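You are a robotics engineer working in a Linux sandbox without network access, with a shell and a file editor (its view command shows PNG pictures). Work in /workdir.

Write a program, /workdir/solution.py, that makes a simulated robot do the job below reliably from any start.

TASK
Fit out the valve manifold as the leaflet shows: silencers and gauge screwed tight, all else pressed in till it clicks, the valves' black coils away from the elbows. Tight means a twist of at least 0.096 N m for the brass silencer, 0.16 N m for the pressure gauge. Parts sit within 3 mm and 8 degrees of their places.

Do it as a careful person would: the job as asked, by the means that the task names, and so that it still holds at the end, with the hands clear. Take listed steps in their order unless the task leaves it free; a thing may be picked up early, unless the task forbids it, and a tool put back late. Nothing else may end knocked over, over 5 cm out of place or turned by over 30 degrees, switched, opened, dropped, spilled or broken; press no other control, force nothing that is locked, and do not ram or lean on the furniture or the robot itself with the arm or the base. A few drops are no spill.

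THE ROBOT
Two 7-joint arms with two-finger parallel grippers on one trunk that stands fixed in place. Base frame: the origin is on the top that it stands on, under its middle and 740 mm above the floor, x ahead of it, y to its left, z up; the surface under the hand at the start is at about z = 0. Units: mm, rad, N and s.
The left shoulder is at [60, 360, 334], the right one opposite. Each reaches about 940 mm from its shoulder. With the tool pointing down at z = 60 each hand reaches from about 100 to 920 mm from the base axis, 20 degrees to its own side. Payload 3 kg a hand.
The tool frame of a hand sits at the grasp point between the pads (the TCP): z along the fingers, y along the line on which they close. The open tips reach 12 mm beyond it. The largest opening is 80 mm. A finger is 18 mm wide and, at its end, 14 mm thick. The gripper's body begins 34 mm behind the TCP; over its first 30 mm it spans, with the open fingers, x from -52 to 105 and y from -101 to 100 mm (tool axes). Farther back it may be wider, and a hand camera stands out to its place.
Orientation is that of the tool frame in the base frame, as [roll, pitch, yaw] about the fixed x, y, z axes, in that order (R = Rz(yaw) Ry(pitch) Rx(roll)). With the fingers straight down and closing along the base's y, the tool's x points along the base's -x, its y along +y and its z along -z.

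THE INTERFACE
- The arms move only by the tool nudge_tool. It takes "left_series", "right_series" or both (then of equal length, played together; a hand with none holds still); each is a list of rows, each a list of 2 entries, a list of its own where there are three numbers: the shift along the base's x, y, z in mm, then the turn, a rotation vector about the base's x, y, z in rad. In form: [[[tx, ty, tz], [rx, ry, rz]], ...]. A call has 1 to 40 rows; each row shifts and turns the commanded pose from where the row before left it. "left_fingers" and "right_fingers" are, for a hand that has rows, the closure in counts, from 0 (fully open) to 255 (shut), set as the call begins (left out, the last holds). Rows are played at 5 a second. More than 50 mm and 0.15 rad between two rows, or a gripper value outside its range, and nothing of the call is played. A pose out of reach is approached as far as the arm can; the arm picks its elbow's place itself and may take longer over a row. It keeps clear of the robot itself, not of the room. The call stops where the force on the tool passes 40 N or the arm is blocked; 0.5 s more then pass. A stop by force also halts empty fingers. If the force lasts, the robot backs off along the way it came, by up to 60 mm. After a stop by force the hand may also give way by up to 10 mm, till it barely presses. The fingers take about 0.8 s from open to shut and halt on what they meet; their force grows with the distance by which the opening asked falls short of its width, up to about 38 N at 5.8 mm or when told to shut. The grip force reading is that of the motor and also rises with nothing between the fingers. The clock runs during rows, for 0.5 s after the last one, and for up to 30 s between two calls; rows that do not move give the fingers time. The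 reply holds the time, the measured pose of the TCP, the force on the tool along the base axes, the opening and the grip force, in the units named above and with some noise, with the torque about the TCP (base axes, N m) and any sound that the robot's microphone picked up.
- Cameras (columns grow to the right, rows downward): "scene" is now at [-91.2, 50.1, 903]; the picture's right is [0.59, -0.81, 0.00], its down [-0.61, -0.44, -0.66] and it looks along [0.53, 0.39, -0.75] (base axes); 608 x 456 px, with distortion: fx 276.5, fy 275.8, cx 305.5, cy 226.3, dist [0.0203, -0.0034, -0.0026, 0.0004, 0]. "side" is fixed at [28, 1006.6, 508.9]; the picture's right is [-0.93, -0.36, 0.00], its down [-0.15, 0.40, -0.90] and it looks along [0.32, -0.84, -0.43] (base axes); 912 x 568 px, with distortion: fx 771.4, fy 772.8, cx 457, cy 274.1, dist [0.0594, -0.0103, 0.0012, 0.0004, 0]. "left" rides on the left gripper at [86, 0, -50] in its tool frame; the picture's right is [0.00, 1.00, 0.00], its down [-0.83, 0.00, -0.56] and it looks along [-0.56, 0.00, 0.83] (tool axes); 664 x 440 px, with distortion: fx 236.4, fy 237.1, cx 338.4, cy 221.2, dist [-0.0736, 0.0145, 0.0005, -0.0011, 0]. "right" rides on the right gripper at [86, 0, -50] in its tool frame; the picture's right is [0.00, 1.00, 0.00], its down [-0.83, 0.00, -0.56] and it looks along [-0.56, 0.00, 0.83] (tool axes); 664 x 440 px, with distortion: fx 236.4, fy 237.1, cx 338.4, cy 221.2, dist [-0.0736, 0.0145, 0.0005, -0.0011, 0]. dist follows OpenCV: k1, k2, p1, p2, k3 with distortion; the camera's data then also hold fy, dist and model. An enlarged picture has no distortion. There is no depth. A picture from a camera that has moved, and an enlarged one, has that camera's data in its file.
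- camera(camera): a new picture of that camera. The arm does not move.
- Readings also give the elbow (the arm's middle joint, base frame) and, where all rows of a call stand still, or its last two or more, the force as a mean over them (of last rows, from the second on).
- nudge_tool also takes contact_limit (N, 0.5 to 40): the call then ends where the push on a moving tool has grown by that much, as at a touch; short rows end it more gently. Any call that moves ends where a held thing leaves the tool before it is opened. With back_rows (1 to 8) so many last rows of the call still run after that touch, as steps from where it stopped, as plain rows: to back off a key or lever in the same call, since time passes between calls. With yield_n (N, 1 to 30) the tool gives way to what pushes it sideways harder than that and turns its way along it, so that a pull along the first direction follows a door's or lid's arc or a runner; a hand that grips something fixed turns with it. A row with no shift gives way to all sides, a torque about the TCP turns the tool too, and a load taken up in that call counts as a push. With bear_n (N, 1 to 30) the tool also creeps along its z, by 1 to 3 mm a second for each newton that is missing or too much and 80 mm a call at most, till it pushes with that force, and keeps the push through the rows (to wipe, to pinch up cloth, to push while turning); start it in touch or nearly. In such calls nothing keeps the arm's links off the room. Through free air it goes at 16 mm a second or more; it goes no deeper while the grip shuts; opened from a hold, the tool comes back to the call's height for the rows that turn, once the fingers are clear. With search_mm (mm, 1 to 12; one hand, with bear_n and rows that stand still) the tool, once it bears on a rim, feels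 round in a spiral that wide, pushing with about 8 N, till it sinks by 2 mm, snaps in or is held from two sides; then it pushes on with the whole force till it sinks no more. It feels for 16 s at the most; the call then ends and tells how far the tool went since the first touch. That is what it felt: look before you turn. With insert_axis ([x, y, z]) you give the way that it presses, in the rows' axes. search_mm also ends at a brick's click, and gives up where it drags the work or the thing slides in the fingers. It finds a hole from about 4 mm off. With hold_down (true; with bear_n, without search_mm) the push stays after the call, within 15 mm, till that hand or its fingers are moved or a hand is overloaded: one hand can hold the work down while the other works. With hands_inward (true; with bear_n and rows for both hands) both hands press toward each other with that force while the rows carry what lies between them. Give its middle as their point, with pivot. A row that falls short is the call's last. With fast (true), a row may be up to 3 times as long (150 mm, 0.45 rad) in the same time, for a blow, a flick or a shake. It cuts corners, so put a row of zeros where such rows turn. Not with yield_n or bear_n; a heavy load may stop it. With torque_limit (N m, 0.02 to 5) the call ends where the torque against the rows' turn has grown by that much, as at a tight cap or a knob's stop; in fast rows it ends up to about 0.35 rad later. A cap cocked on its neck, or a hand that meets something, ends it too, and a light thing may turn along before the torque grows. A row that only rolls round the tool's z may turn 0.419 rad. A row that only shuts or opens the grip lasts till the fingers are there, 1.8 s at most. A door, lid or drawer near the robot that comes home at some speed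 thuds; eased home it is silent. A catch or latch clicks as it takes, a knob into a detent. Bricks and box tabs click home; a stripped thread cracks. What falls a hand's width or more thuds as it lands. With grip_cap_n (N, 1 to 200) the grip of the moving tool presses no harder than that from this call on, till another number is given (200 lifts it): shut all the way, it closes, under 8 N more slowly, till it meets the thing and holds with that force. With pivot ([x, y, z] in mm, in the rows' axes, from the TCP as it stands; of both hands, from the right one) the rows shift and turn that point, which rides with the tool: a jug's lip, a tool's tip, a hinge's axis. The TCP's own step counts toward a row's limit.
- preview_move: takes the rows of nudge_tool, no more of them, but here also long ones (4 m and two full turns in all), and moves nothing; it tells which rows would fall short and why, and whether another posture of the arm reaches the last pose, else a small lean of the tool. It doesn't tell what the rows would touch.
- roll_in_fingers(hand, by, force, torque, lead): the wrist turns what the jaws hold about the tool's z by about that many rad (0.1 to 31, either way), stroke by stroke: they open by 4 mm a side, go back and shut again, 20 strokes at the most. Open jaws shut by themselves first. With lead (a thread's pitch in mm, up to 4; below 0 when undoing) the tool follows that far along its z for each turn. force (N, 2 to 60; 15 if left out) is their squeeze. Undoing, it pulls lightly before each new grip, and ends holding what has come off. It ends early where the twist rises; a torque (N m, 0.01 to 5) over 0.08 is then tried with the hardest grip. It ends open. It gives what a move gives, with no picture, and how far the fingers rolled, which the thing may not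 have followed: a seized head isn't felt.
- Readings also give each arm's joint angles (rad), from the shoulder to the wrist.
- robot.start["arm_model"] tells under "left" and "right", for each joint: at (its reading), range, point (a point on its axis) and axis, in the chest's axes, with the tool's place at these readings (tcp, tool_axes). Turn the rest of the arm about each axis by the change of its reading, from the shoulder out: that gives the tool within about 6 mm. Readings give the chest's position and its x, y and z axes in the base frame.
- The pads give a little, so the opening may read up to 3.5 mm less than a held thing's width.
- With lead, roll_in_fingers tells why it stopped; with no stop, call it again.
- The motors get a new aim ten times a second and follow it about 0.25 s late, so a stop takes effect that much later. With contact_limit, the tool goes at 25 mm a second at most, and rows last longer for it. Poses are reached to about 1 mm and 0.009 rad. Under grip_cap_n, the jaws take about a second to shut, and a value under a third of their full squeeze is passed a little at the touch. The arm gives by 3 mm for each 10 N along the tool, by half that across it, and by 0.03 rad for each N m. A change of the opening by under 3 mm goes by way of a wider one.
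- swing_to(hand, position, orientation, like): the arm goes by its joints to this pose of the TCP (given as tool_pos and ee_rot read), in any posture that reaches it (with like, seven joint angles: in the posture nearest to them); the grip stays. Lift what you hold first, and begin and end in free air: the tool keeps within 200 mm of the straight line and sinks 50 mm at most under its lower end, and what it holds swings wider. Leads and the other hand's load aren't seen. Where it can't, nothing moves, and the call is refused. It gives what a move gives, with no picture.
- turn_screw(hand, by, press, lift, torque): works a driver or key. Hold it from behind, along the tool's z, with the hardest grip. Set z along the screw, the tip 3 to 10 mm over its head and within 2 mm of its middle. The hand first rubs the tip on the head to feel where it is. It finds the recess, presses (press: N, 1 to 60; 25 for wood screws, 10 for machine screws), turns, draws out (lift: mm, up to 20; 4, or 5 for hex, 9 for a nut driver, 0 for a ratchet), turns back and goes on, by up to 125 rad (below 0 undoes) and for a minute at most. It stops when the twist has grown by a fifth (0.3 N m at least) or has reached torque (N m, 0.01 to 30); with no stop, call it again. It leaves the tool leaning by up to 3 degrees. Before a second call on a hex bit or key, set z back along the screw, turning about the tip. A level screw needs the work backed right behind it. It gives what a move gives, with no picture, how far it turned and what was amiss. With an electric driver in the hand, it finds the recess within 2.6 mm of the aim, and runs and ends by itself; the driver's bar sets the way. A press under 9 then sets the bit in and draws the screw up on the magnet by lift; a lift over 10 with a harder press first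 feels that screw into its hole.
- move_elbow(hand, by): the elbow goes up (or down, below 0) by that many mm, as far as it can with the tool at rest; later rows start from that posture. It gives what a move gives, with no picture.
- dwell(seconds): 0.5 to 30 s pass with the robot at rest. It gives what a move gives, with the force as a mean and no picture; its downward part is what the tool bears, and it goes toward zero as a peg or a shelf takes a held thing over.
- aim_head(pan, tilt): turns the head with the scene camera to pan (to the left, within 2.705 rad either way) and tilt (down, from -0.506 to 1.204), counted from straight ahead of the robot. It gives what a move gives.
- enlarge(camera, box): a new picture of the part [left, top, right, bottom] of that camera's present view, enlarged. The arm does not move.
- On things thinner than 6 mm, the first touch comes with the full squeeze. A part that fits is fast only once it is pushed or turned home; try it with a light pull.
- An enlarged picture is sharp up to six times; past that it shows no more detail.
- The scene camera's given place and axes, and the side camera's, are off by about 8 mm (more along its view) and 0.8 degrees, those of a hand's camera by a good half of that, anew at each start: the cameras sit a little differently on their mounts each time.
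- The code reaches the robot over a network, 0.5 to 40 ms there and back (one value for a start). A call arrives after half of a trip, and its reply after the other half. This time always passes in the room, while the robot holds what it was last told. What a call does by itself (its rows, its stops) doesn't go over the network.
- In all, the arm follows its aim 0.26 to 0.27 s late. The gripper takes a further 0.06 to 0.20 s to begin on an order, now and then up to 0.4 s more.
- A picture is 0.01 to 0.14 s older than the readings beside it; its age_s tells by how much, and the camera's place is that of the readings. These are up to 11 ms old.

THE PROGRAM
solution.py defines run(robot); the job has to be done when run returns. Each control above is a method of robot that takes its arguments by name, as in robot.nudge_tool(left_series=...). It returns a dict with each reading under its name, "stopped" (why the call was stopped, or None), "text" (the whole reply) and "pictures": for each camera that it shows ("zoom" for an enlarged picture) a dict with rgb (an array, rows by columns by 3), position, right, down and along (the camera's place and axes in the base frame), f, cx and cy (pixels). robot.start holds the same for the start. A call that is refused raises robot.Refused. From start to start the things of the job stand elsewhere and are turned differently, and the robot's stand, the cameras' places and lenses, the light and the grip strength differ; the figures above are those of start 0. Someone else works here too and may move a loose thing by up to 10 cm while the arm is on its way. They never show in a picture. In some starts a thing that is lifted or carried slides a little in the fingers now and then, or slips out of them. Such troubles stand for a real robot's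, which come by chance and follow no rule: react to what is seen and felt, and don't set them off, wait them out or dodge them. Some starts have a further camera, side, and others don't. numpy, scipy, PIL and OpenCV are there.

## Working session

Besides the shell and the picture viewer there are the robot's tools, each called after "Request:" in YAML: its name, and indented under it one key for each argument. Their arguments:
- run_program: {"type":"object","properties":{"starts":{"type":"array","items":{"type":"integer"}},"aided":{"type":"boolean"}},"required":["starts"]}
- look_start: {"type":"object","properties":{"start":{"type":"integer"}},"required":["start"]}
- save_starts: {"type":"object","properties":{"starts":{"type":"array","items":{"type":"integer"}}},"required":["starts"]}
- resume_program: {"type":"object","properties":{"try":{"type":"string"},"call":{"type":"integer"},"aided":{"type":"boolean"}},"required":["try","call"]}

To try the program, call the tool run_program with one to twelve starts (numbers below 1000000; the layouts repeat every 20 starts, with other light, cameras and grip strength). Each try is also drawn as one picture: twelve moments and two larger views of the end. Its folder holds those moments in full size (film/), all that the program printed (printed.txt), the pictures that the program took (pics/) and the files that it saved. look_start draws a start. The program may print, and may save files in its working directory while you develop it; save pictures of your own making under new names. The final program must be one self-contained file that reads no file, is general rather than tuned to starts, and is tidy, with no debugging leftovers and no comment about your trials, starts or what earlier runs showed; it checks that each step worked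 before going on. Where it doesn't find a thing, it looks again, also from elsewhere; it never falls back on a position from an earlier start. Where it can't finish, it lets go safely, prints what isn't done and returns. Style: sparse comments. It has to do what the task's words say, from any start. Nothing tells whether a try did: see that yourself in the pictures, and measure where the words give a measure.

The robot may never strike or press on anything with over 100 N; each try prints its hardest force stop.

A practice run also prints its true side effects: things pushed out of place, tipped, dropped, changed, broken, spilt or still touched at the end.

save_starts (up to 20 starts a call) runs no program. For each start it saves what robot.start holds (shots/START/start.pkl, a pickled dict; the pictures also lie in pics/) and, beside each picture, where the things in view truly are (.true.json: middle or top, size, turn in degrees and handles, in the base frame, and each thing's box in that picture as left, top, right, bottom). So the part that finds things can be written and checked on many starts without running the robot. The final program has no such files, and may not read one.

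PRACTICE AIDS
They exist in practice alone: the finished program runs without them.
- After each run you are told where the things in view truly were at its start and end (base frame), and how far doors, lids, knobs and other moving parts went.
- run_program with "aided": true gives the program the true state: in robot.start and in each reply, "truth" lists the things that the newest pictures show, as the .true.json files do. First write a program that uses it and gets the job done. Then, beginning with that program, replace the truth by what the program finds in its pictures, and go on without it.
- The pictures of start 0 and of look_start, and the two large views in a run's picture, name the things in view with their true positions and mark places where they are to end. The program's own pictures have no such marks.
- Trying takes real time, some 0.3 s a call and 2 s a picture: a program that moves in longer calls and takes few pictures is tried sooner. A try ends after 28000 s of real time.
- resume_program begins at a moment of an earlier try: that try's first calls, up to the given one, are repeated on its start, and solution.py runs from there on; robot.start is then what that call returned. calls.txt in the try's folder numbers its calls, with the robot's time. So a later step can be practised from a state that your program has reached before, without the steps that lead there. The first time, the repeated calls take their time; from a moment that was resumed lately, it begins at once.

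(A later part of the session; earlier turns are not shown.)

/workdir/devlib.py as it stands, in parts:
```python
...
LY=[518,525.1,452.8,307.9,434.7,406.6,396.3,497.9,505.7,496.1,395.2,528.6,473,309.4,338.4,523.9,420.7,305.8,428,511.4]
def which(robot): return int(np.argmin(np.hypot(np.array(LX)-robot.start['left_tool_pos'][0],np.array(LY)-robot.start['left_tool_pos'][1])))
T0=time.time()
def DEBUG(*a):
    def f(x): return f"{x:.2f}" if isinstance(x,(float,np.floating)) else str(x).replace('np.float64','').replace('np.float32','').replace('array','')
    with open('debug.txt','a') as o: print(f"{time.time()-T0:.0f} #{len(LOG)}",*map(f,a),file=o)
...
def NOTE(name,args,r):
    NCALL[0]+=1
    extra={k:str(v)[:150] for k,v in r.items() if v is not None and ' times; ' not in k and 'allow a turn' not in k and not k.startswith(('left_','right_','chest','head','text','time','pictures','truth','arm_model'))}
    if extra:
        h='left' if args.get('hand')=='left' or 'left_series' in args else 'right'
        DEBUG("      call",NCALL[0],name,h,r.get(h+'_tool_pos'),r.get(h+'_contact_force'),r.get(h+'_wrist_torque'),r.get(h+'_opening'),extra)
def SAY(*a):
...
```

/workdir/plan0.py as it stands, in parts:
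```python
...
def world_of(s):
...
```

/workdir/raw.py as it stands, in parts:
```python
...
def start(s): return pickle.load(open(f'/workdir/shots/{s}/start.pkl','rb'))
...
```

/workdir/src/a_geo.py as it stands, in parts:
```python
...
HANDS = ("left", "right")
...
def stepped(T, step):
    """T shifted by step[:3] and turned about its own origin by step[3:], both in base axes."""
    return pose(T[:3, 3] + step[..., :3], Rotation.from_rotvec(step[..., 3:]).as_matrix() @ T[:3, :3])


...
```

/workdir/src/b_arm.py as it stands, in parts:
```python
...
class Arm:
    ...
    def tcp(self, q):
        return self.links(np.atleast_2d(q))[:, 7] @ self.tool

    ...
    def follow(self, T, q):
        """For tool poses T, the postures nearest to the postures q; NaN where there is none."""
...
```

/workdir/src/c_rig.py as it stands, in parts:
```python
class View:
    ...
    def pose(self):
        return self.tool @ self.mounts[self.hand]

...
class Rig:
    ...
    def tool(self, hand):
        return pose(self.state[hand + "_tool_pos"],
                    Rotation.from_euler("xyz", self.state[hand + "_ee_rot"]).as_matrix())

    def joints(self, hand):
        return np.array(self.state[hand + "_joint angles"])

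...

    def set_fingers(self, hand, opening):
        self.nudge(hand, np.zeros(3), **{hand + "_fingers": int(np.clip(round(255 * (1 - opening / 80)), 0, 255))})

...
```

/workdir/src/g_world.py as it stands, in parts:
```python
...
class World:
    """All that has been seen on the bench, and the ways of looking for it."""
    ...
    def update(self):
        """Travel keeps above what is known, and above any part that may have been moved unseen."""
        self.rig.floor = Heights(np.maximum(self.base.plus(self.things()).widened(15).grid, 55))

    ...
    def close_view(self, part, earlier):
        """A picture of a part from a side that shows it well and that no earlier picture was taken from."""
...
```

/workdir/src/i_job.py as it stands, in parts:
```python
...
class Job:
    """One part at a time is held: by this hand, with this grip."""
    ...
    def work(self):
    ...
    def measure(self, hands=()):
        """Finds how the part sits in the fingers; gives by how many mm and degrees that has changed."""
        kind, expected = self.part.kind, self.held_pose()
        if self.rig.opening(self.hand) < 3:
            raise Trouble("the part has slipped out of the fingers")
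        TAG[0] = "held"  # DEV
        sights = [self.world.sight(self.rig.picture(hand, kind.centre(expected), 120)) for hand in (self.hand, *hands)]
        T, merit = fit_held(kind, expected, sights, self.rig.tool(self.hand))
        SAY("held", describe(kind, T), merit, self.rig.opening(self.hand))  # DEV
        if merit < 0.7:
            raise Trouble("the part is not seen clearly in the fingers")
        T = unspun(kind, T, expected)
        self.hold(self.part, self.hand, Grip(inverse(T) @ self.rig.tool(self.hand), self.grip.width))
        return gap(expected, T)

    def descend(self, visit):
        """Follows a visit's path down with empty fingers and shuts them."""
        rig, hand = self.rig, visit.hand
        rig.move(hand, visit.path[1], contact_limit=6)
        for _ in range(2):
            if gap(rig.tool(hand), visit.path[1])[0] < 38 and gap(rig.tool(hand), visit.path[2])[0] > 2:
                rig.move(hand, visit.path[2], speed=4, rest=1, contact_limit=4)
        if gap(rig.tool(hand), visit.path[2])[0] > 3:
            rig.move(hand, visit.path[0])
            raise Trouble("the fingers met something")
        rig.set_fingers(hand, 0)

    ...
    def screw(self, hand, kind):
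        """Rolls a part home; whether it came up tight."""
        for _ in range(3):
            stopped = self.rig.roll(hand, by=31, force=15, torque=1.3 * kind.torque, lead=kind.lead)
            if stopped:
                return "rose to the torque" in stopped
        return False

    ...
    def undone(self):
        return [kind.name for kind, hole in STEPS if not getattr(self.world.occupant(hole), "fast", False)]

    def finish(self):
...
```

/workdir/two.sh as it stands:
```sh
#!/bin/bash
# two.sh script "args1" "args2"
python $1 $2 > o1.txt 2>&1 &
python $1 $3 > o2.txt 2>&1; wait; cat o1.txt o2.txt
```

Request:
run_program:
  starts: [10,11,2]
  aided: true

```text
start 10: the program crashed; ended at 59 s after 65 calls; force stops 0; side effects: none; picture: runs/020_start10/film.png
truly, at the start (base frame, mm): blue valve middle [326.0, 217.0, 27.0], turned 23.0 degrees; orange valve middle [205.0, 349.0, 27.0], turned 127.0 degrees; green valve middle [319.0, 313.0, 27.0], turned -124.0 degrees; blanking module middle [301.0, 385.0, 15.0], turned 49.0 degrees; elbow connector middle [518.0, -75.0, 19.0], turned 113.0 degrees; elbow connector middle [295.0, -80.0, 19.0], turned 53.0 degrees; elbow connector middle [329.0, 95.0, 19.0], turned 103.0 degrees; stop plug middle [483.0, -149.0, 17.0], turned 118.0 degrees; brass silencer middle [306.0, 2.0, 23.0], turned 60.0 degrees; brass silencer middle [346.0, 25.0, 23.0], turned 174.0 degrees; pressure gauge middle [404.0, -63.0, 33.0], turned -89.0 degrees; leaflet middle [572.0, 174.0, 133.0], turned -89.0 degrees; third main switch middle [570.0, 543.0, 8.0], turned to 90.0 degrees (shut 0.0, open 90.0); valve holder middle [405.0, 275.0, 10.0], turned -90.0 degrees; fitting holder middle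 [402.0, 19.0, 10.0], turned -89.0 degrees; output flange middle [410.0, -170.0, 7.0], turned -90.0 degrees
truly, at the end (base frame, mm): blue valve middle [326.0, 217.0, 27.0], turned 23.0 degrees; orange valve middle [205.0, 349.0, 27.0], turned 127.0 degrees; green valve middle [319.0, 313.0, 27.0], turned -124.0 degrees; blanking module middle [301.0, 385.0, 15.0], turned 49.0 degrees; elbow connector middle [518.0, -75.0, 19.0], turned 113.0 degrees; elbow connector middle [295.0, -80.0, 19.0], turned 53.0 degrees; elbow connector middle [329.0, 95.0, 19.0], turned 103.0 degrees; stop plug middle [483.0, -149.0, 17.0], turned 118.0 degrees; brass silencer middle [306.0, 2.0, 23.0], turned 60.0 degrees; brass silencer middle [346.0, 25.0, 23.0], turned 174.0 degrees; pressure gauge middle [404.0, -63.0, 33.0], turned -89.0 degrees; valve holder middle [405.0, 275.0, 10.0], turned -90.0 degrees; fitting holder middle [402.0, 19.0, 10.0], turned -89.0 degrees; leaflet middle [572.0, 174.0, 133.0], turned -89.0 degrees; leaflet middle [574.0, -390.0, 133.0], turned -90.0 degrees; pin carrier middle [405.0, -265.0, 29.0], turned -75.0 degrees
truly, parts that move: third main switch turns from 0 (shut) to 90 (open) degrees: 90 at the start, 90 to 90 on the way, 90 at the end
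(f,a),file=o)
                                     ~~~~~^^^^^^^^^^^^^^^^^^^^^^^^^^^^^^^^^^^^^^^^^^^^^^^^^^^^^^
  File "solution.py", line 2219, in print
    if JOB: DEBUG(*a)
            ~~~~~^^^^
  File "solution.py", line 2195, in DEBUG
    with open('debug.txt','a') as o: print(f"{time.time()-T0:.0f} #{len(LOG)}",*map(f,a),file=o)
                                     ~~~~~^^^^^^^^^^^^^^^^^^^^^^^^^^^^^^^^^^^^^^^^^^^^^^^^^^^^^^
  File "solution.py", line 2219, in print
    if JOB: DEBUG(*a)
            ~~~~~^^^^
  File "solution.py", line 2195, in DEBUG
    with open('debug.txt','a') as o: print(f"{time.time()-T0:.0f} #{len(LOG)}",*map(f,a),file=o)
                                     ~~~~~^^^^^^^^^^^^^^^^^^^^^^^^^^^^^^^^^^^^^^^^^^^^^^^^^^^^^^
  File "solution.py", line 2219, in print
    if JOB: DEBUG(*a)
            ~~~~~^^^^
  File "solution.py", line 2195, in DEBUG
    with open('debug.txt','a') as o: print(f"{time.time()-T0:.0f} #{len(LOG)}",*map(f,a),file=o)
                                     ~~~~~^^^^^^^^^^^^^^^^^^^^^^^^^^^^^^^^^^^^^^^^^^^^^^^^^^^^^^
  File "solution.py", line 2219, in print
    if JOB: DEBUG(*a)
            ~~~~~^^^^
  File "solution.py", line 2195, in DEBUG
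    with open('debug.txt','a') as o: print(f"{time.time()-T0:.0f} #{len(LOG)}",*map(f,a),file=o)
                                     ~~~~~^^^^^^^^^^^^^^^^^^^^^^^^^^^^^^^^^^^^^^^^^^^^^^^^^^^^^^
  File "solution.py", line 2219, in print
    if JOB: DEBUG(*a)
            ~~~~~^^^^
  File "solution.py", line 2195, in DEBUG
    with open('debug.txt','a') as o: print(f"{time.time()-T0:.0f} #{len(LOG)}",*map(f,a),file=o)
                                     ~~~~~^^^^^^^^^^^^^^^^^^^^^^^^^^^^^^^^^^^^^^^^^^^^^^^^^^^^^^
  File "solution.py", line 2219, in print
    if JOB: DEBUG(*a)
            ~~~~~^^^^
  File "solution.py", line 2195, in DEBUG
    with open('debug.txt','a') as o: print(f"{time.time()-T0:.0f} #{len(LOG)}",*map(f,a),file=o)
                                     ~~~~~^^^^^^^^^^^^^^^^^^^^^^^^^^^^^^^^^^^^^^^^^^^^^^^^^^^^^^
  File "solution.py", line 2219, in print
    if JOB: DEBUG(*a)
            ~~~~~^^^^
  File "solution.py", line 2195, in DEBUG
    with open('debug.txt','a') as o: print(f"{time.time()-T0:.0f} #{len(LOG)}",*map(f,a),file=o)
                                     ~~~~~^^^^^^^^^^^^^^^^^^^^^^^^^^^^^^^^^^^^^^^^^^^^^^^^^^^^^^
  File "solution.py", line 2219, in print
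    if JOB: DEBUG(*a)
            ~~~~~^^^^
RecursionError: maximum recursion depth exceeded

start 11: the program crashed; ended at 58 s after 63 calls; force stops 0; side effects: none; picture: runs/020_start11/film.png
truly, at the start (base frame, mm): blue valve middle [399.0, 538.0, 27.0], turned -54.0 degrees; orange valve middle [288.0, 521.0, 27.0], turned -159.0 degrees; green valve middle [381.0, 366.0, 27.0], turned 9.0 degrees; blanking module middle [455.0, 297.0, 23.0], turned -90.0 degrees; elbow connector middle [382.0, 267.0, 19.0], turned 94.0 degrees; elbow connector middle [382.0, 229.0, 19.0], turned -6.0 degrees; elbow connector middle [460.0, 530.0, 19.0], turned 69.0 degrees; stop plug middle [503.0, -7.0, 17.0], turned 69.0 degrees; brass silencer middle [391.0, 96.0, 23.0], turned -18.0 degrees; brass silencer middle [384.0, 146.0, 23.0], turned -94.0 degrees; pressure gauge middle [372.0, 3.0, 22.0], turned 142.0 degrees; valve holder middle [455.0, 375.0, 10.0], turned -90.0 degrees; leaflet middle [624.0, 250.0, 133.0], turned -90.0 degrees; output flange middle [460.0, -70.0, 7.0], turned -90.0 degrees; third main switch middle [621.0, 642.0, 8.0], turned to 90.0 degrees (shut 0.0, open 90.0); fitting holder middle [455.0, 125.0, 10.0], turned -90.0 degrees
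truly, at the end (base frame, mm): blue valve middle [399.0, 538.0, 27.0], turned -54.0 degrees; orange valve middle [288.0, 521.0, 27.0], turned -159.0 degrees; green valve middle [381.0, 366.0, 27.0], turned 9.0 degrees; blanking module middle [455.0, 297.0, 23.0], turned -90.0 degrees; elbow connector middle [382.0, 267.0, 19.0], turned 94.0 degrees; elbow connector middle [382.0, 229.0, 19.0], turned -6.0 degrees; elbow connector middle [460.0, 530.0, 19.0], turned 69.0 degrees; stop plug middle [503.0, -7.0, 17.0], turned 69.0 degrees; brass silencer middle [391.0, 96.0, 23.0], turned -18.0 degrees; brass silencer middle [384.0, 146.0, 23.0], turned -94.0 degrees; pressure gauge middle [372.0, 3.0, 22.0], turned 142.0 degrees; valve holder middle [455.0, 375.0, 10.0], turned -90.0 degrees; fitting holder middle [455.0, 125.0, 10.0], turned -90.0 degrees; leaflet middle [624.0, 250.0, 133.0], turned -90.0 degrees; leaflet middle [624.0, -290.0, 133.0], turned -90.0 degrees; knurled nut middle [475.0, -305.0, 12.0], turned -90.0 degrees
truly, parts that move: third main switch turns from 0 (shut) to 90 (open) degrees: 90 at the start, 90 to 90 on the way, 90 at the end
(f,a),file=o)
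                                     ~~~~~^^^^^^^^^^^^^^^^^^^^^^^^^^^^^^^^^^^^^^^^^^^^^^^^^^^^^^
  File "solution.py", line 2219, in print
    if JOB: DEBUG(*a)
            ~~~~~^^^^
  File "solution.py", line 2195, in DEBUG
    with open('debug.txt','a') as o: print(f"{time.time()-T0:.0f} #{len(LOG)}",*map(f,a),file=o)
                                     ~~~~~^^^^^^^^^^^^^^^^^^^^^^^^^^^^^^^^^^^^^^^^^^^^^^^^^^^^^^
  File "solution.py", line 2219, in print
    if JOB: DEBUG(*a)
            ~~~~~^^^^
  File "solution.py", line 2195, in DEBUG
    with open('debug.txt','a') as o: print(f"{time.time()-T0:.0f} #{len(LOG)}",*map(f,a),file=o)
                                     ~~~~~^^^^^^^^^^^^^^^^^^^^^^^^^^^^^^^^^^^^^^^^^^^^^^^^^^^^^^
  File "solution.py", line 2219, in print
    if JOB: DEBUG(*a)
            ~~~~~^^^^
  File "solution.py", line 2195, in DEBUG
    with open('debug.txt','a') as o: print(f"{time.time()-T0:.0f} #{len(LOG)}",*map(f,a),file=o)
                                     ~~~~~^^^^^^^^^^^^^^^^^^^^^^^^^^^^^^^^^^^^^^^^^^^^^^^^^^^^^^
  File "solution.py", line 2219, in print
    if JOB: DEBUG(*a)
            ~~~~~^^^^
  File "solution.py", line 2195, in DEBUG
    with open('debug.txt','a') as o: print(f"{time.time()-T0:.0f} #{len(LOG)}",*map(f,a),file=o)
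                                     ~~~~~^^^^^^^^^^^^^^^^^^^^^^^^^^^^^^^^^^^^^^^^^^^^^^^^^^^^^^
  File "solution.py", line 2219, in print
    if JOB: DEBUG(*a)
            ~~~~~^^^^
  File "solution.py", line 2195, in DEBUG
    with open('debug.txt','a') as o: print(f"{time.time()-T0:.0f} #{len(LOG)}",*map(f,a),file=o)
                                     ~~~~~^^^^^^^^^^^^^^^^^^^^^^^^^^^^^^^^^^^^^^^^^^^^^^^^^^^^^^
  File "solution.py", line 2219, in print
    if JOB: DEBUG(*a)
            ~~~~~^^^^
  File "solution.py", line 2195, in DEBUG
    with open('debug.txt','a') as o: print(f"{time.time()-T0:.0f} #{len(LOG)}",*map(f,a),file=o)
                                     ~~~~~^^^^^^^^^^^^^^^^^^^^^^^^^^^^^^^^^^^^^^^^^^^^^^^^^^^^^^
  File "solution.py", line 2219, in print
    if JOB: DEBUG(*a)
            ~~~~~^^^^
  File "solution.py", line 2195, in DEBUG
    with open('debug.txt','a') as o: print(f"{time.time()-T0:.0f} #{len(LOG)}",*map(f,a),file=o)
                                     ~~~~~^^^^^^^^^^^^^^^^^^^^^^^^^^^^^^^^^^^^^^^^^^^^^^^^^^^^^^
  File "solution.py", line 2219, in print
    if JOB: DEBUG(*a)
            ~~~~~^^^^
RecursionError: maximum recursion depth exceeded

start 2: the program crashed; ended at 50 s after 56 calls; force stops 0; side effects: none; picture: runs/020_start2/film.png
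truly, at the start (base frame, mm): blue valve middle [373.0, 436.0, 27.0], turned 48.0 degrees; orange valve middle [308.0, 374.0, 27.0], turned -4.0 degrees; green valve middle [405.0, 301.0, 35.0], turned -90.0 degrees; blanking module middle [328.0, 169.0, 15.0], turned -105.0 degrees; elbow connector middle [291.0, -123.0, 19.0], turned 56.0 degrees; elbow connector middle [498.0, -115.0, 19.0], turned -13.0 degrees; elbow connector middle [337.0, 257.0, 7.0], turned 43.0 degrees; stop plug middle [317.0, 105.0, 7.0], turned -83.0 degrees; brass silencer middle [409.0, -122.0, 23.0], turned -94.0 degrees; brass silencer middle [346.0, -50.0, 9.0], turned 122.0 degrees; pressure gauge middle [313.0, 4.0, 21.0], turned -59.0 degrees; third main switch middle [571.0, 542.0, 8.0], turned to 90.0 degrees (shut 0.0, open 90.0); leaflet middle [572.0, 190.0, 133.0], turned -92.0 degrees; valve holder middle [405.0, 275.0, 10.0], turned -90.0 degrees; fitting holder middle [410.0, 34.0, 10.0], turned -90.0 degrees; output flange middle [410.0, -170.0, 7.0], turned -90.0 degrees
truly, at the end (base frame, mm): blue valve middle [373.0, 436.0, 27.0], turned 48.0 degrees; orange valve middle [308.0, 374.0, 27.0], turned -4.0 degrees; green valve middle [405.0, 301.0, 35.0], turned -90.0 degrees; blanking module middle [328.0, 169.0, 15.0], turned -105.0 degrees; elbow connector middle [291.0, -123.0, 19.0], turned 56.0 degrees; elbow connector middle [498.0, -115.0, 19.0], turned -13.0 degrees; elbow connector middle [337.0, 257.0, 7.0], turned 43.0 degrees; stop plug middle [317.0, 105.0, 7.0], turned -83.0 degrees; brass silencer middle [409.0, -122.0, 23.0], turned -94.0 degrees; brass silencer middle [346.0, -50.0, 9.0], turned 122.0 degrees; pressure gauge middle [313.0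, 4.0, 21.0], turned -59.0 degrees; fitting holder middle [410.0, 34.0, 10.0], turned -90.0 degrees; valve holder middle [405.0, 275.0, 10.0], turned -90.0 degrees; leaflet middle [572.0, 190.0, 133.0], turned -92.0 degrees; ring roller middle [245.0, -165.0, 10.0], turned -90.0 degrees; output flange middle [410.0, -170.0, 7.0], turned -90.0 degrees
truly, parts that move: third main switch turns from 0 (shut) to 90 (open) degrees: 90 at the start, 90 to 90 on the way, 90 at the end
(f,a),file=o)
                                     ~~~~~^^^^^^^^^^^^^^^^^^^^^^^^^^^^^^^^^^^^^^^^^^^^^^^^^^^^^^
  File "solution.py", line 2219, in print
    if JOB: DEBUG(*a)
            ~~~~~^^^^
  File "solution.py", line 2195, in DEBUG
    with open('debug.txt','a') as o: print(f"{time.time()-T0:.0f} #{len(LOG)}",*map(f,a),file=o)
                                     ~~~~~^^^^^^^^^^^^^^^^^^^^^^^^^^^^^^^^^^^^^^^^^^^^^^^^^^^^^^
  File "solution.py", line 2219, in print
    if JOB: DEBUG(*a)
            ~~~~~^^^^
  File "solution.py", line 2195, in DEBUG
    with open('debug.txt','a') as o: print(f"{time.time()-T0:.0f} #{len(LOG)}",*map(f,a),file=o)
                                     ~~~~~^^^^^^^^^^^^^^^^^^^^^^^^^^^^^^^^^^^^^^^^^^^^^^^^^^^^^^
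  File "solution.py", line 2219, in print
    if JOB: DEBUG(*a)
            ~~~~~^^^^
  File "solution.py", line 2195, in DEBUG
    with open('debug.txt','a') as o: print(f"{time.time()-T0:.0f} #{len(LOG)}",*map(f,a),file=o)
                                     ~~~~~^^^^^^^^^^^^^^^^^^^^^^^^^^^^^^^^^^^^^^^^^^^^^^^^^^^^^^
  File "solution.py", line 2219, in print
    if JOB: DEBUG(*a)
            ~~~~~^^^^
  File "solution.py", line 2195, in DEBUG
    with open('debug.txt','a') as o: print(f"{time.time()-T0:.0f} #{len(LOG)}",*map(f,a),file=o)
                                     ~~~~~^^^^^^^^^^^^^^^^^^^^^^^^^^^^^^^^^^^^^^^^^^^^^^^^^^^^^^
  File "solution.py", line 2219, in print
    if JOB: DEBUG(*a)
            ~~~~~^^^^
  File "solution.py", line 2195, in DEBUG
    with open('debug.txt','a') as o: print(f"{time.time()-T0:.0f} #{len(LOG)}",*map(f,a),file=o)
                                     ~~~~~^^^^^^^^^^^^^^^^^^^^^^^^^^^^^^^^^^^^^^^^^^^^^^^^^^^^^^
  File "solution.py", line 2219, in print
    if JOB: DEBUG(*a)
            ~~~~~^^^^
  File "solution.py", line 2195, in DEBUG
    with open('debug.txt','a') as o: print(f"{time.time()-T0:.0f} #{len(LOG)}",*map(f,a),file=o)
                                     ~~~~~^^^^^^^^^^^^^^^^^^^^^^^^^^^^^^^^^^^^^^^^^^^^^^^^^^^^^^
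  File "solution.py", line 2219, in print
    if JOB: DEBUG(*a)
            ~~~~~^^^^
  File "solution.py", line 2195, in DEBUG
    with open('debug.txt','a') as o: print(f"{time.time()-T0:.0f} #{len(LOG)}",*map(f,a),file=o)
                                     ~~~~~^^^^^^^^^^^^^^^^^^^^^^^^^^^^^^^^^^^^^^^^^^^^^^^^^^^^^^
  File "solution.py", line 2219, in print
    if JOB: DEBUG(*a)
            ~~~~~^^^^
RecursionError: maximum recursion depth exceeded
```

```bash
cd /workdir && sed -i "s/with open('debug.txt','a') as o: print(/with open('debug.txt','a') as o: __import__('builtins').print(/" devlib.py && cat > mock.py <<'E'
from plan0 import *
import plan0, load
g=load.__dict__
class Mock:
    Refused=KeyboardInterrupt
    def __init__(s,rig): s.rig=rig; s.start=rig.robot.start; s.st=dict(s.start); s.cmd={h:rig.tool(h) for h in HANDS}; s.want=None
    def put(s,h,T,q): s.st.update({h+'_joint angles':q,h+'_tool_pos':T[:3,3],h+'_ee_rot':Rotation.from_matrix(T[:3,:3]).as_euler('xyz')}); s.cmd[h]=T
    def rep(s,**k): return {**s.st,'stopped':None,**k}
    def swing_to(s,hand,position,orientation,like): s.put(hand,pose(position,Rotation.from_euler('xyz',orientation).as_matrix()),np.array(like)); return s.rep()
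    def nudge_tool(s,**k):
        h='left' if 'left_series' in k else 'right'; T=s.cmd[h]; q=np.array(s.st[h+'_joint angles']); extra={}
        rows=k[h+'_series']
        if k.get('contact_limit',0)>15: rows=rows[:4]; extra['heard']='snap'
        for r in rows:
            T=stepped(T,np.ravel(r)*1.); q1=s.rig.arms[h].follow(T[None],q[None])[0]
            if np.isnan(q1[0]): DEBUG('OUT OF REACH',h,T[:3,3],q)
            else: q=q1
        s.put(h,T,q)
        if h+'_fingers' in k:
            o=80*(1-k[h+'_fingers']/255); s.st[h+'_opening']=o if o>1 else s.want or 0
        return s.rep(**extra)
    def roll_in_fingers(s,**k): return s.rep(stopped='rose to the torque')
    def enlarge(s,camera,box): return {'pictures':{'zoom':s.start['pictures'][camera]}}
g['keep']=lambda *a,**k:None; World.sight=lambda *a:None; g['mark']=lambda k,T,*a,**o:(T,1.5-T[2,3]/1e3-abs(T[1,0])/10); g['fit_held']=lambda k,T,*a:(T,1.5)
def insp(w,p): w.close_view(p,[]); return True
World.inspect=insp; World.begin=lambda w:None; g['NOTE']=lambda *a:None
od=Job.descend
def de(j,v): j.rig.robot.want=v.grip.width-1; od(j,v)
Job.descend=de
for s in map(int,sys.argv[1:]):
    w=world_of(s); j=Job(w.rig.robot); j.rig=w.rig; j.world=w; w.rig.robot=Mock(w.rig); out=[]; t0=time.time()
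    g['DEBUG']=lambda *a:open(f'/tmp/mock{s}.txt','a').write(' '.join(map(str,a))+'\n'); DEBUG=g['DEBUG']; open(f'/tmp/mock{s}.txt','w')
    for h in HANDS: w.rig.robot.put(h,w.rig.arms[h].tcp(w.rig.parked[h])[0],w.rig.parked[h]); w.rig.aims[h]=w.rig.robot.cmd[h]
    w.rig.state=w.rig.robot.rep()
    def say(*a):
        DEBUG(*a)
        if a[0]=='pick': out.append('\n  '[:0]+a[1].split()[0][:3]+a[2][0]+'R'*a[7]+'A'*a[8])
        if a[0] in('pass','put','fasten'): out.append(a[0])
        if a[0]=='TROUBLE': out.append(f'!{a[1]}!')
    g['SAY']=say; g['print']=lambda *a:None
    try: j.work()
    except Hopeless as e: out=out[:40]+[str(e)]
    j.finish(); sys.stdout.write(f"{s} {time.time()-t0:.0f}s {' '.join(out)} {j.undone()}\n"); sys.stdout.flush()
E
timeout 560 ./two.sh mock.py "22" "20"
```

```text
22 547s silr sill put sill pass gaul pass blul pass orar blal pass !no free way for the arm! pass grer elbl put elbr put elbrR put elbl put elbl put elblR put elbl put elbl put elbl put elbl put elbl put elbl put elbl the elbow could not be fitted ['elbow', 'elbow', 'elbow', 'plug']
20 266s sill blulA put sill gaur blur oral blal grel elbr elbrR put elbl pass elblR put elbr plul []
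```

```bash
cd /workdir && ls && wc -l src/*.py
```

```text
D.pkl
b.sh
cal0.py
cal1.py
cal10.py
cal11.py
cal12.py
cal2.py
cal3.py
cal4.py
cal5.py
cal6.py
cal7.py
cal8.py
cal9.py
clut20.pkl
clut21.pkl
clut22.pkl
clut25.pkl
clut28.pkl
clut29.pkl
clut32.pkl
clut33.pkl
clut34.pkl
clut37.pkl
col0.py
col1.py
cols.pkl
dbg1.py
dbg2.py
dbg3.py
det0.py
det1.py
det2.py
det3.py
det4.py
devlib.py
dg
dump.py
found0.pkl
found12.pkl
found13.pkl
found14.pkl
found2.pkl
found20.pkl
found21.pkl
found22.pkl
found25.pkl
found28.pkl
found29.pkl
found32.pkl
found33.pkl
found34.pkl
found37.pkl
found5.pkl
found8.pkl
found9.pkl
kin.py
kin0.py
lib0.py
load.py
m006.pkl
m1.py
m10.py
m11.py
m2.py
m2h.py
m3.py
m4.py
m5.py
m6.py
m7.py
m8.py
m9.py
mock.py
mont.py
near20.pkl
near21.pkl
near22.pkl
near25.pkl
near28.pkl
near29.pkl
near32.pkl
near33.pkl
near34.pkl
near37.pkl
o1.txt
o2.txt
off.py
p0.py
p1.py
p2.py
pics
plan0.py
prep.pkl
prep.py
prof.py
raw.py
runs
shape.py
shape2.py
shots
solution.py
src
start0
t1.py
t2.py
t3.py
t4.py
t5.py
t6.py
t7.py
t8.py
t9.py
tru.py
two.sh
v
   134 src/a_geo.py
   133 src/b_arm.py
   303 src/c_rig.py
   133 src/d0_things.py
    65 src/da_kinds.py
    62 src/db_world.py
    90 src/e_cal.py
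   306 src/f_find.py
   196 src/g_world.py
   373 src/h_plan.py
   381 src/i_job.py
  2176 total
```

```bash
cd /workdir && cat src/i_job.py
```

```text
# ---------------------------------------------------------------- the job

def unspun(kind, T, like):
    """The pose T of a round part, turned about its axis to match another."""
    if kind.repeat == 360:
        return T
    return T @ pose(R=turn(Z, np.degrees(angle_about(T[:3, 2], T[:3, 0], like[:3, 0]))))


class Job:
    """One part at a time is held: by this hand, with this grip."""

    def __init__(self, robot):
        self.rig = Rig(robot)
        self.world = World(self.rig)
        self.part = self.hand = self.grip = self.lay_up = self.lost = None
        self.setbacks = 0

    def work(self):
        for attempt in range(3):
            with contextlib.suppress(Trouble):
                self.world.begin()
                break
        else:
            raise Hopeless("the manifold could not be measured")
        for _ in range(3):
            for kind, hole in STEPS:
                self.fit(kind, hole)
            if self.review():
                return

    def fit(self, kind, hole):
        """One step of the leaflet, from whatever state it is in."""
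        for _ in range(30):
            standing = self.world.occupant(hole)
            if standing and standing.fast:
                return
            try:
                if self.part:
                    self.carry_on(hole)
                elif self.lost is not None:
                    point, self.lost = self.lost, None
                    self.world.look_round(point)
                elif standing:
                    self.fasten(standing)
                else:
                    self.fetch(kind, hole)
            except Trouble as trouble:
                print(f"{kind.name}: {trouble}")
                SAY("TROUBLE", trouble)  # DEV
                self.recover()
        raise Hopeless(f"the {kind.name} could not be fitted")

    def recover(self):
        """A part that is gone will be looked for; one that gives trouble twice will be put down."""
        if not self.part:
            return
        self.rig.set_fingers(self.hand, 0)
        self.setbacks += 1
        if self.rig.opening(self.hand) < 3:
            self.lost = self.rig.tool(self.hand)[:3, 3] * [1, 1, 0]
            self.world.parts.remove(self.part)
            self.release(30)
        elif self.setbacks > 1 and self.lay_up is None:
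            self.lay_up = top_side(self.part.kind, self.grip)

    # ---- holding

    def held_pose(self):
        return self.rig.tool(self.hand) @ inverse(self.grip.pose)

    def hold(self, part, hand, grip):
        self.part, self.hand, self.grip, part.pose = part, hand, grip, None
        self.rig.loads = {hand: apply(inverse(grip.pose), part.kind.skin), OTHER[hand]: np.zeros((0, 3))}

    def release(self, opening):
        self.rig.loads[self.hand] = np.zeros((0, 3))
        self.part, self.lay_up, self.setbacks = None, None, 0
        self.rig.set_fingers(self.hand, opening)

    def measure(self, hands=()):
        """Finds how the part sits in the fingers; gives by how many mm and degrees that has changed."""
        kind, expected = self.part.kind, self.held_pose()
        if self.rig.opening(self.hand) < 3:
            raise Trouble("the part has slipped out of the fingers")
        TAG[0] = "held"  # DEV
        sights = [self.world.sight(self.rig.picture(hand, kind.centre(expected), 120)) for hand in (self.hand, *hands)]
        T, merit = fit_held(kind, expected, sights, self.rig.tool(self.hand))
        SAY("held", describe(kind, T), merit, self.rig.opening(self.hand))  # DEV
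        if merit < 0.7:
            raise Trouble("the part is not seen clearly in the fingers")
        T = unspun(kind, T, expected)
        self.hold(self.part, self.hand, Grip(inverse(T) @ self.rig.tool(self.hand), self.grip.width))
        return gap(expected, T)

    def descend(self, visit):
        """Follows a visit's path down with empty fingers and shuts them."""
        rig, hand = self.rig, visit.hand
        rig.move(hand, visit.path[1], contact_limit=6)
        for _ in range(2):
            if gap(rig.tool(hand), visit.path[1])[0] < 38 and gap(rig.tool(hand), visit.path[2])[0] > 2:
                rig.move(hand, visit.path[2], speed=4, rest=1, contact_limit=4)
        if gap(rig.tool(hand), visit.path[2])[0] > 3:
            rig.move(hand, visit.path[0])
            raise Trouble("the fingers met something")
        rig.set_fingers(hand, 0)

    # ---- taking

    def fetch(self, kind, hole):
        """Takes the handiest part of a kind, or else a part that is in its way."""
        world = self.world
        world.complete(kind)
        visit, rough, part = cheapest_of([(*Planner(world, part, hole).fetching(), part) for part in world.loose(kind)])
        if visit.hand:
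            return self.pick(part, visit, rough)
        for part in world.loose(kind):
            places = np.array([kind.centre(part.pose), world.seat(hole)[:3, 3]])
            near = sorted((other for other in world.loose() if other is not part),
                          key=lambda other: distances(apply(other.pose, other.kind.skin), places).min())
            for count, other in enumerate(near[:4], 1):
                if Planner(world, part, hole, near[:count]).fetching()[0].hand:
                    visit, rough = Planner(world, other).fetching()
                    if visit.hand:
                        return self.pick(other, visit, rough, aside=True)
        for part in world.loose(kind):
            world.inspect(part)
        raise Trouble("there is no room for the hand")

    def pick(self, part, visit, rough, aside=False):
        rig, world, hand, kind = self.rig, self.world, visit.hand, part.kind
        SAY("pick", describe(kind, part.pose), hand, visit.cost, visit.grip.width, visit.opening, tilt_of(visit.path[2]), rough, aside)  # DEV
        rig.park(OTHER[hand])
        rig.set_fingers(hand, visit.opening)
        rig.arrive(hand, visit.path)
        TAG[0] = "hover"  # DEV
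        seen = world.sight(rig.picture(hand, kind.centre(part.pose), 130), [part])
        T, merit = mark(kind, part.pose, [seen], stiffness=(1, 1, 3, 3, 3, 1))
        SAY(" hover", merit, local(part.pose, T, np.eye(3)))  # DEV
        if (merit < 0.95 or gap(T, part.pose)[0] > 2) and not part.doubted:
            return self.check(part)
        try:
            self.descend(visit)
        except Trouble:
            self.check(part)
            raise
        if rig.opening(hand) < 3:
            rig.set_fingers(hand, visit.opening)
            rig.move(hand, visit.path[0])
            self.check(part)
            raise Trouble("the fingers shut on nothing")
        up, width = part.pose[2, :3], rig.opening(hand) + 1
        self.hold(part, hand, Grip(inverse(part.pose) @ rig.tool(hand), width if rough else visit.grip.width))
        world.update()
        if rough or aside:
            self.lay_up = up if rough else top_side(kind, self.grip)
        rig.go(hand, visit.path[1], speed=8)
        rig.go(hand, shifted(visit.path[1], max(rig.too_low(visit.path[1], width, rig.loads[hand]), 0) * Z))
        self.measure()

    def check(self, part):
        """Has another close look at a loose part, which may have been moved."""
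        before = part.pose
        if self.world.inspect(part):
            part.doubted = gap(before, unspun(part.kind, part.pose, before))[0] < 2
        else:
            self.lost = part.kind.centre(before) * [1, 1, 0]

    # ---- the three ways on

    def carry_on(self, hole):
        planner = Planner(self.world, self.part, hole)
        if self.lay_up is None:
            seating = planner.seating(self.hand, self.grip)
            passing = planner.passing(self.hand, self.grip) if seating.cost > 6 else NO_WAY
            SAY("onward", seating.cost, passing.cost)  # DEV
            if seating.cost <= min(passing.cost, planner.detour):
                return self.insert(seating, hole)
            if passing.cost <= planner.detour:
                give, take = planner.meeting(self.hand, self.grip, passing.grip)
                if give.hand:
                    return self.hand_over(give, take)
            self.lay_up = top_side(self.part.kind, self.grip)
        self.put_down(planner.putting(self.hand, self.grip, self.lay_up))

    def put_down(self, visit):
        rig, part, hand = self.rig, self.part, self.hand
        if not visit.hand:
            raise Trouble("no place to put the part down")
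        SAY("put", visit.cost, visit.path[2][:3, 3])  # DEV
        rig.park(OTHER[hand])
        rig.arrive(hand, visit.path)
        rig.move(hand, visit.path[1], contact_limit=6)
        if gap(rig.tool(hand), visit.path[1])[0] < 5:
            rig.move(hand, shifted(visit.path[2], -1.5 * Z), speed=3, rest=1, contact_limit=3)
        if rig.opening(hand) < 3:
            raise Trouble("the part has slipped out of the fingers")
        rig.move(hand, rig.tool(hand))
        part.pose, part.moves, part.doubted = self.held_pose(), part.moves + 1, False
        self.release(max(visit.opening, rig.opening(hand) + 10))
        self.world.update()
        rig.move(hand, visit.path[1], speed=8)
        self.check(part)

    def hand_over(self, give, take):
        rig, giver, taker = self.rig, give.hand, take.hand
        SAY("pass", give.cost, take.grip.width, take.grip.pose[:3, 3], take.grip.pose[:3, 2])  # DEV
        rig.park(taker)
        rig.set_fingers(taker, take.opening)
        rig.arrive(giver, give.path)
        try:
            rig.arrive(taker, take.path, hands_meet=True)
            self.measure([taker])
            if pass_gap(self.grip, take.grip, 4) < 1:
                raise Trouble("the part has slid in the fingers")
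            self.descend(take._replace(path=drawn_back(self.held_pose() @ take.grip.pose, np.array([70, 35, 0]))))
            SAY(" taken", rig.opening(taker), rig.force(taker))  # DEV
            if abs(rig.opening(taker) + 1 - take.grip.width) > 4:
                rig.set_fingers(taker, take.opening)
                rig.move(taker, take.path[0])
                raise Trouble("the other hand did not get hold of the part")
            grip = Grip(inverse(self.held_pose()) @ rig.tool(taker), take.grip.width)
            rig.set_fingers(giver, give.opening)
            self.hold(self.part, taker, grip)
            rig.move(giver, drawn_back(rig.tool(giver), 70), speed=8)
            self.measure([giver])
        finally:
            rig.park(OTHER[self.hand])

    def insert(self, visit, hole):
        rig, part, hand, kind = self.rig, self.part, self.hand, self.part.kind
        SAY("insert", hand, visit.cost, visit.opening, tilt_of(visit.path[2]), visit.grip.pose[:3, 3])  # DEV
        rig.park(OTHER[hand])
        rig.arrive(hand, visit.path)
        rig.go(hand, visit.path[1])
        moved, turned = self.measure()
        if moved > 2.5 or turned > 4:
            return
        seat = unspun(kind, self.world.seat(hole), self.held_pose())
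        T = seat @ self.grip.pose
        rig.go(hand, shifted(T, (kind.stem + 4) * Z), speed=8, rest=2)
        rig.clicked = False
        self.set_in(T)
        if not kind.torque:
            self.press(hand, T[2, 3], 23)
        fast = coaxial(self.grip) and self.screw(hand, kind) if kind.torque else rig.clicked
        part.pose, part.hole = seat, hole
        self.release(max(visit.opening, rig.opening(hand)))
        self.confirm(part, hand, fast)

    def set_in(self, T):
        """Lowers the held part till its stem is in the hole; T is the tool's pose with the part seated."""
        rig, hand, kind = self.rig, self.hand, self.part.kind

        def sunk():
            return kind.stem - (rig.tool(hand)[2, 3] - T[2, 3])

        rig.move(hand, shifted(T, 4 * Z), speed=1.5, contact_limit=4)
        SAY(" lowered", sunk(), rig.force(hand))  # DEV
        if kind.torque or sunk() < 4:
            rig.nudge(hand, np.zeros(3), rest=10, bear_n=8, search_mm=4, insert_axis=[0, 0, -1])
            SAY(" searched", sunk(), rig.force(hand), local(T, rig.tool(hand), np.eye(3)))  # DEV
        if rig.opening(hand) < 3 or sunk() < (1.5 if kind.torque else 4):
            rig.nudge(hand, 35 * Z, speed=8)
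            raise Trouble("the part did not go into its hole")

    def press(self, hand, height, force):
        """Presses down towards the tool's height with the part seated, and eases off again."""
        rig = self.rig
        if not rig.clicked:
            rig.nudge(hand, (height - 0.4 * force - rig.aims[hand][2, 3]) * Z, speed=1,
                      contact_limit=float(np.clip(force - rig.force(hand)[2], 5, force)))
        SAY(" pressed", rig.force(hand), rig.tool(hand)[2, 3] - height, rig.clicked)  # DEV
        rig.move(hand, rig.tool(hand), rest=1)

    def screw(self, hand, kind):
        """Rolls a part home; whether it came up tight."""
        for _ in range(3):
            stopped = self.rig.roll(hand, by=31, force=15, torque=1.3 * kind.torque, lead=kind.lead)
            if stopped:
                return "rose to the torque" in stopped
        return False

    # ---- in the hole

    def confirm(self, part, hand, fast):
        """Lifts the hand and looks how the part stands in its hole."""
        self.rig.nudge(hand, 45 * Z, speed=8)
        TAG[0] = "judge"  # DEV
        self.judge(part, fast, [self.rig.picture(hand, part.kind.centre(part.pose), 130)])

    def judge(self, part, fast, views):
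        """A part counts as fast only if it is also seen to sit right; if it isn't seen, it counts as loose."""
        world, kind, seat = self.world, part.kind, self.world.seat(part.hole)
        starts = [seat @ pose(up * Z, turn(Z, yaw)) for up in (0, 3, 6) for yaw in (0, 20, -20)]
        for close in (False, True):
            if close:
                views = [world.close_view(part, [])]
                views.append(world.close_view(part, views))
            sights = [world.sight(view, [part]) for view in views]
            T, merit = max((mark(kind, T, sights, stiffness=(20, 20, 0.3, 10, 10, 0.3)) for T in starts),
                           key=lambda fitted: fitted[1])
            high, turned = T[2, 3] - seat[2, 3], gap(seat, unspun(kind, T, seat))[1]
            SAY(" judged", describe(kind, T), merit, high, turned, fast)  # DEV
            right = merit > 0.9 and high < 1.6 and turned < 5
            if right:
                break
        part.pose, part.fast = T, fast and right
        if not right and not kind.torque and turned > 5 or merit < 0.9:
            part.hole = None
            self.check(part)
        world.update()

    def fasten(self, part):
        """Screws tight, or presses in with the fingertips, a part that stands in its hole."""
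        rig, kind = self.rig, part.kind
        visit = Planner(self.world, part, part.hole).fastening()
        if not visit.hand:
            raise Trouble("there is no room to fasten it")
        hand = visit.hand
        SAY("fasten", describe(kind, part.pose), hand, visit.cost)  # DEV
        part.tries[hand] += 1
        rig.park(OTHER[hand])
        rig.set_fingers(hand, visit.opening)
        rig.arrive(hand, visit.path)
        if kind.torque:
            self.descend(visit)
            fast = self.screw(hand, kind)
            rig.set_fingers(hand, visit.opening)
        else:
            rig.clicked = False
            rig.move(hand, shifted(visit.path[2], 2 * Z), speed=8, contact_limit=4)
            self.press(hand, (self.world.seat(part.hole) @ visit.grip.pose)[2, 3], 32)
            fast = rig.clicked or part.tries.total() > 1
        self.confirm(part, hand, fast)

    def review(self):
        """Looks the whole manifold over once more; whether all is in place."""
        rig, world, views = self.rig, self.world, []
        hand = world.hands_for(world.site)[0]
        rig.park(OTHER[hand])
        TAG[0] = "review"  # DEV
        for y, azimuth in itertools.product((60, -40), (150, 300)):
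            point = world.plate[:3, 3] + [0, y, 15]
            eyes = np.array([point + direction(azimuth + off, 30) * 230 for off in (0, 30, -30, 60, -60)])
            with contextlib.suppress(Trouble):
                views.append(rig.look(hand, point, eyes, 230, np.arange(5) / 2))
        for part in [part for part in world.parts if part.fast]:
            with contextlib.suppress(Trouble):
                self.judge(part, True, views)
        return not self.undone()

    def undone(self):
        return [kind.name for kind, hole in STEPS if not getattr(self.world.occupant(hole), "fast", False)]

    def finish(self):
        with contextlib.suppress(Trouble):
            if self.part:
                self.put_down(Planner(self.world, self.part).putting(self.hand, self.grip, top_side(self.part.kind, self.grip)))
        for hand in HANDS:
            with contextlib.suppress(Trouble):
                self.rig.park(hand)


def cheapest_of(options):
    return min(options, key=lambda option: option[0].cost)


def run(robot):
    job = Job(robot)
    JOB.append(job)  # DEV
    try:
        job.work()
    except Hopeless as reason:
        print(f"Giving up: {reason}.")
    finally:  # DEV
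        save()  # DEV
    job.finish()
    print("Not fitted: " + ", ".join(job.undone()) if job.undone() else "The manifold is fitted out.")
```

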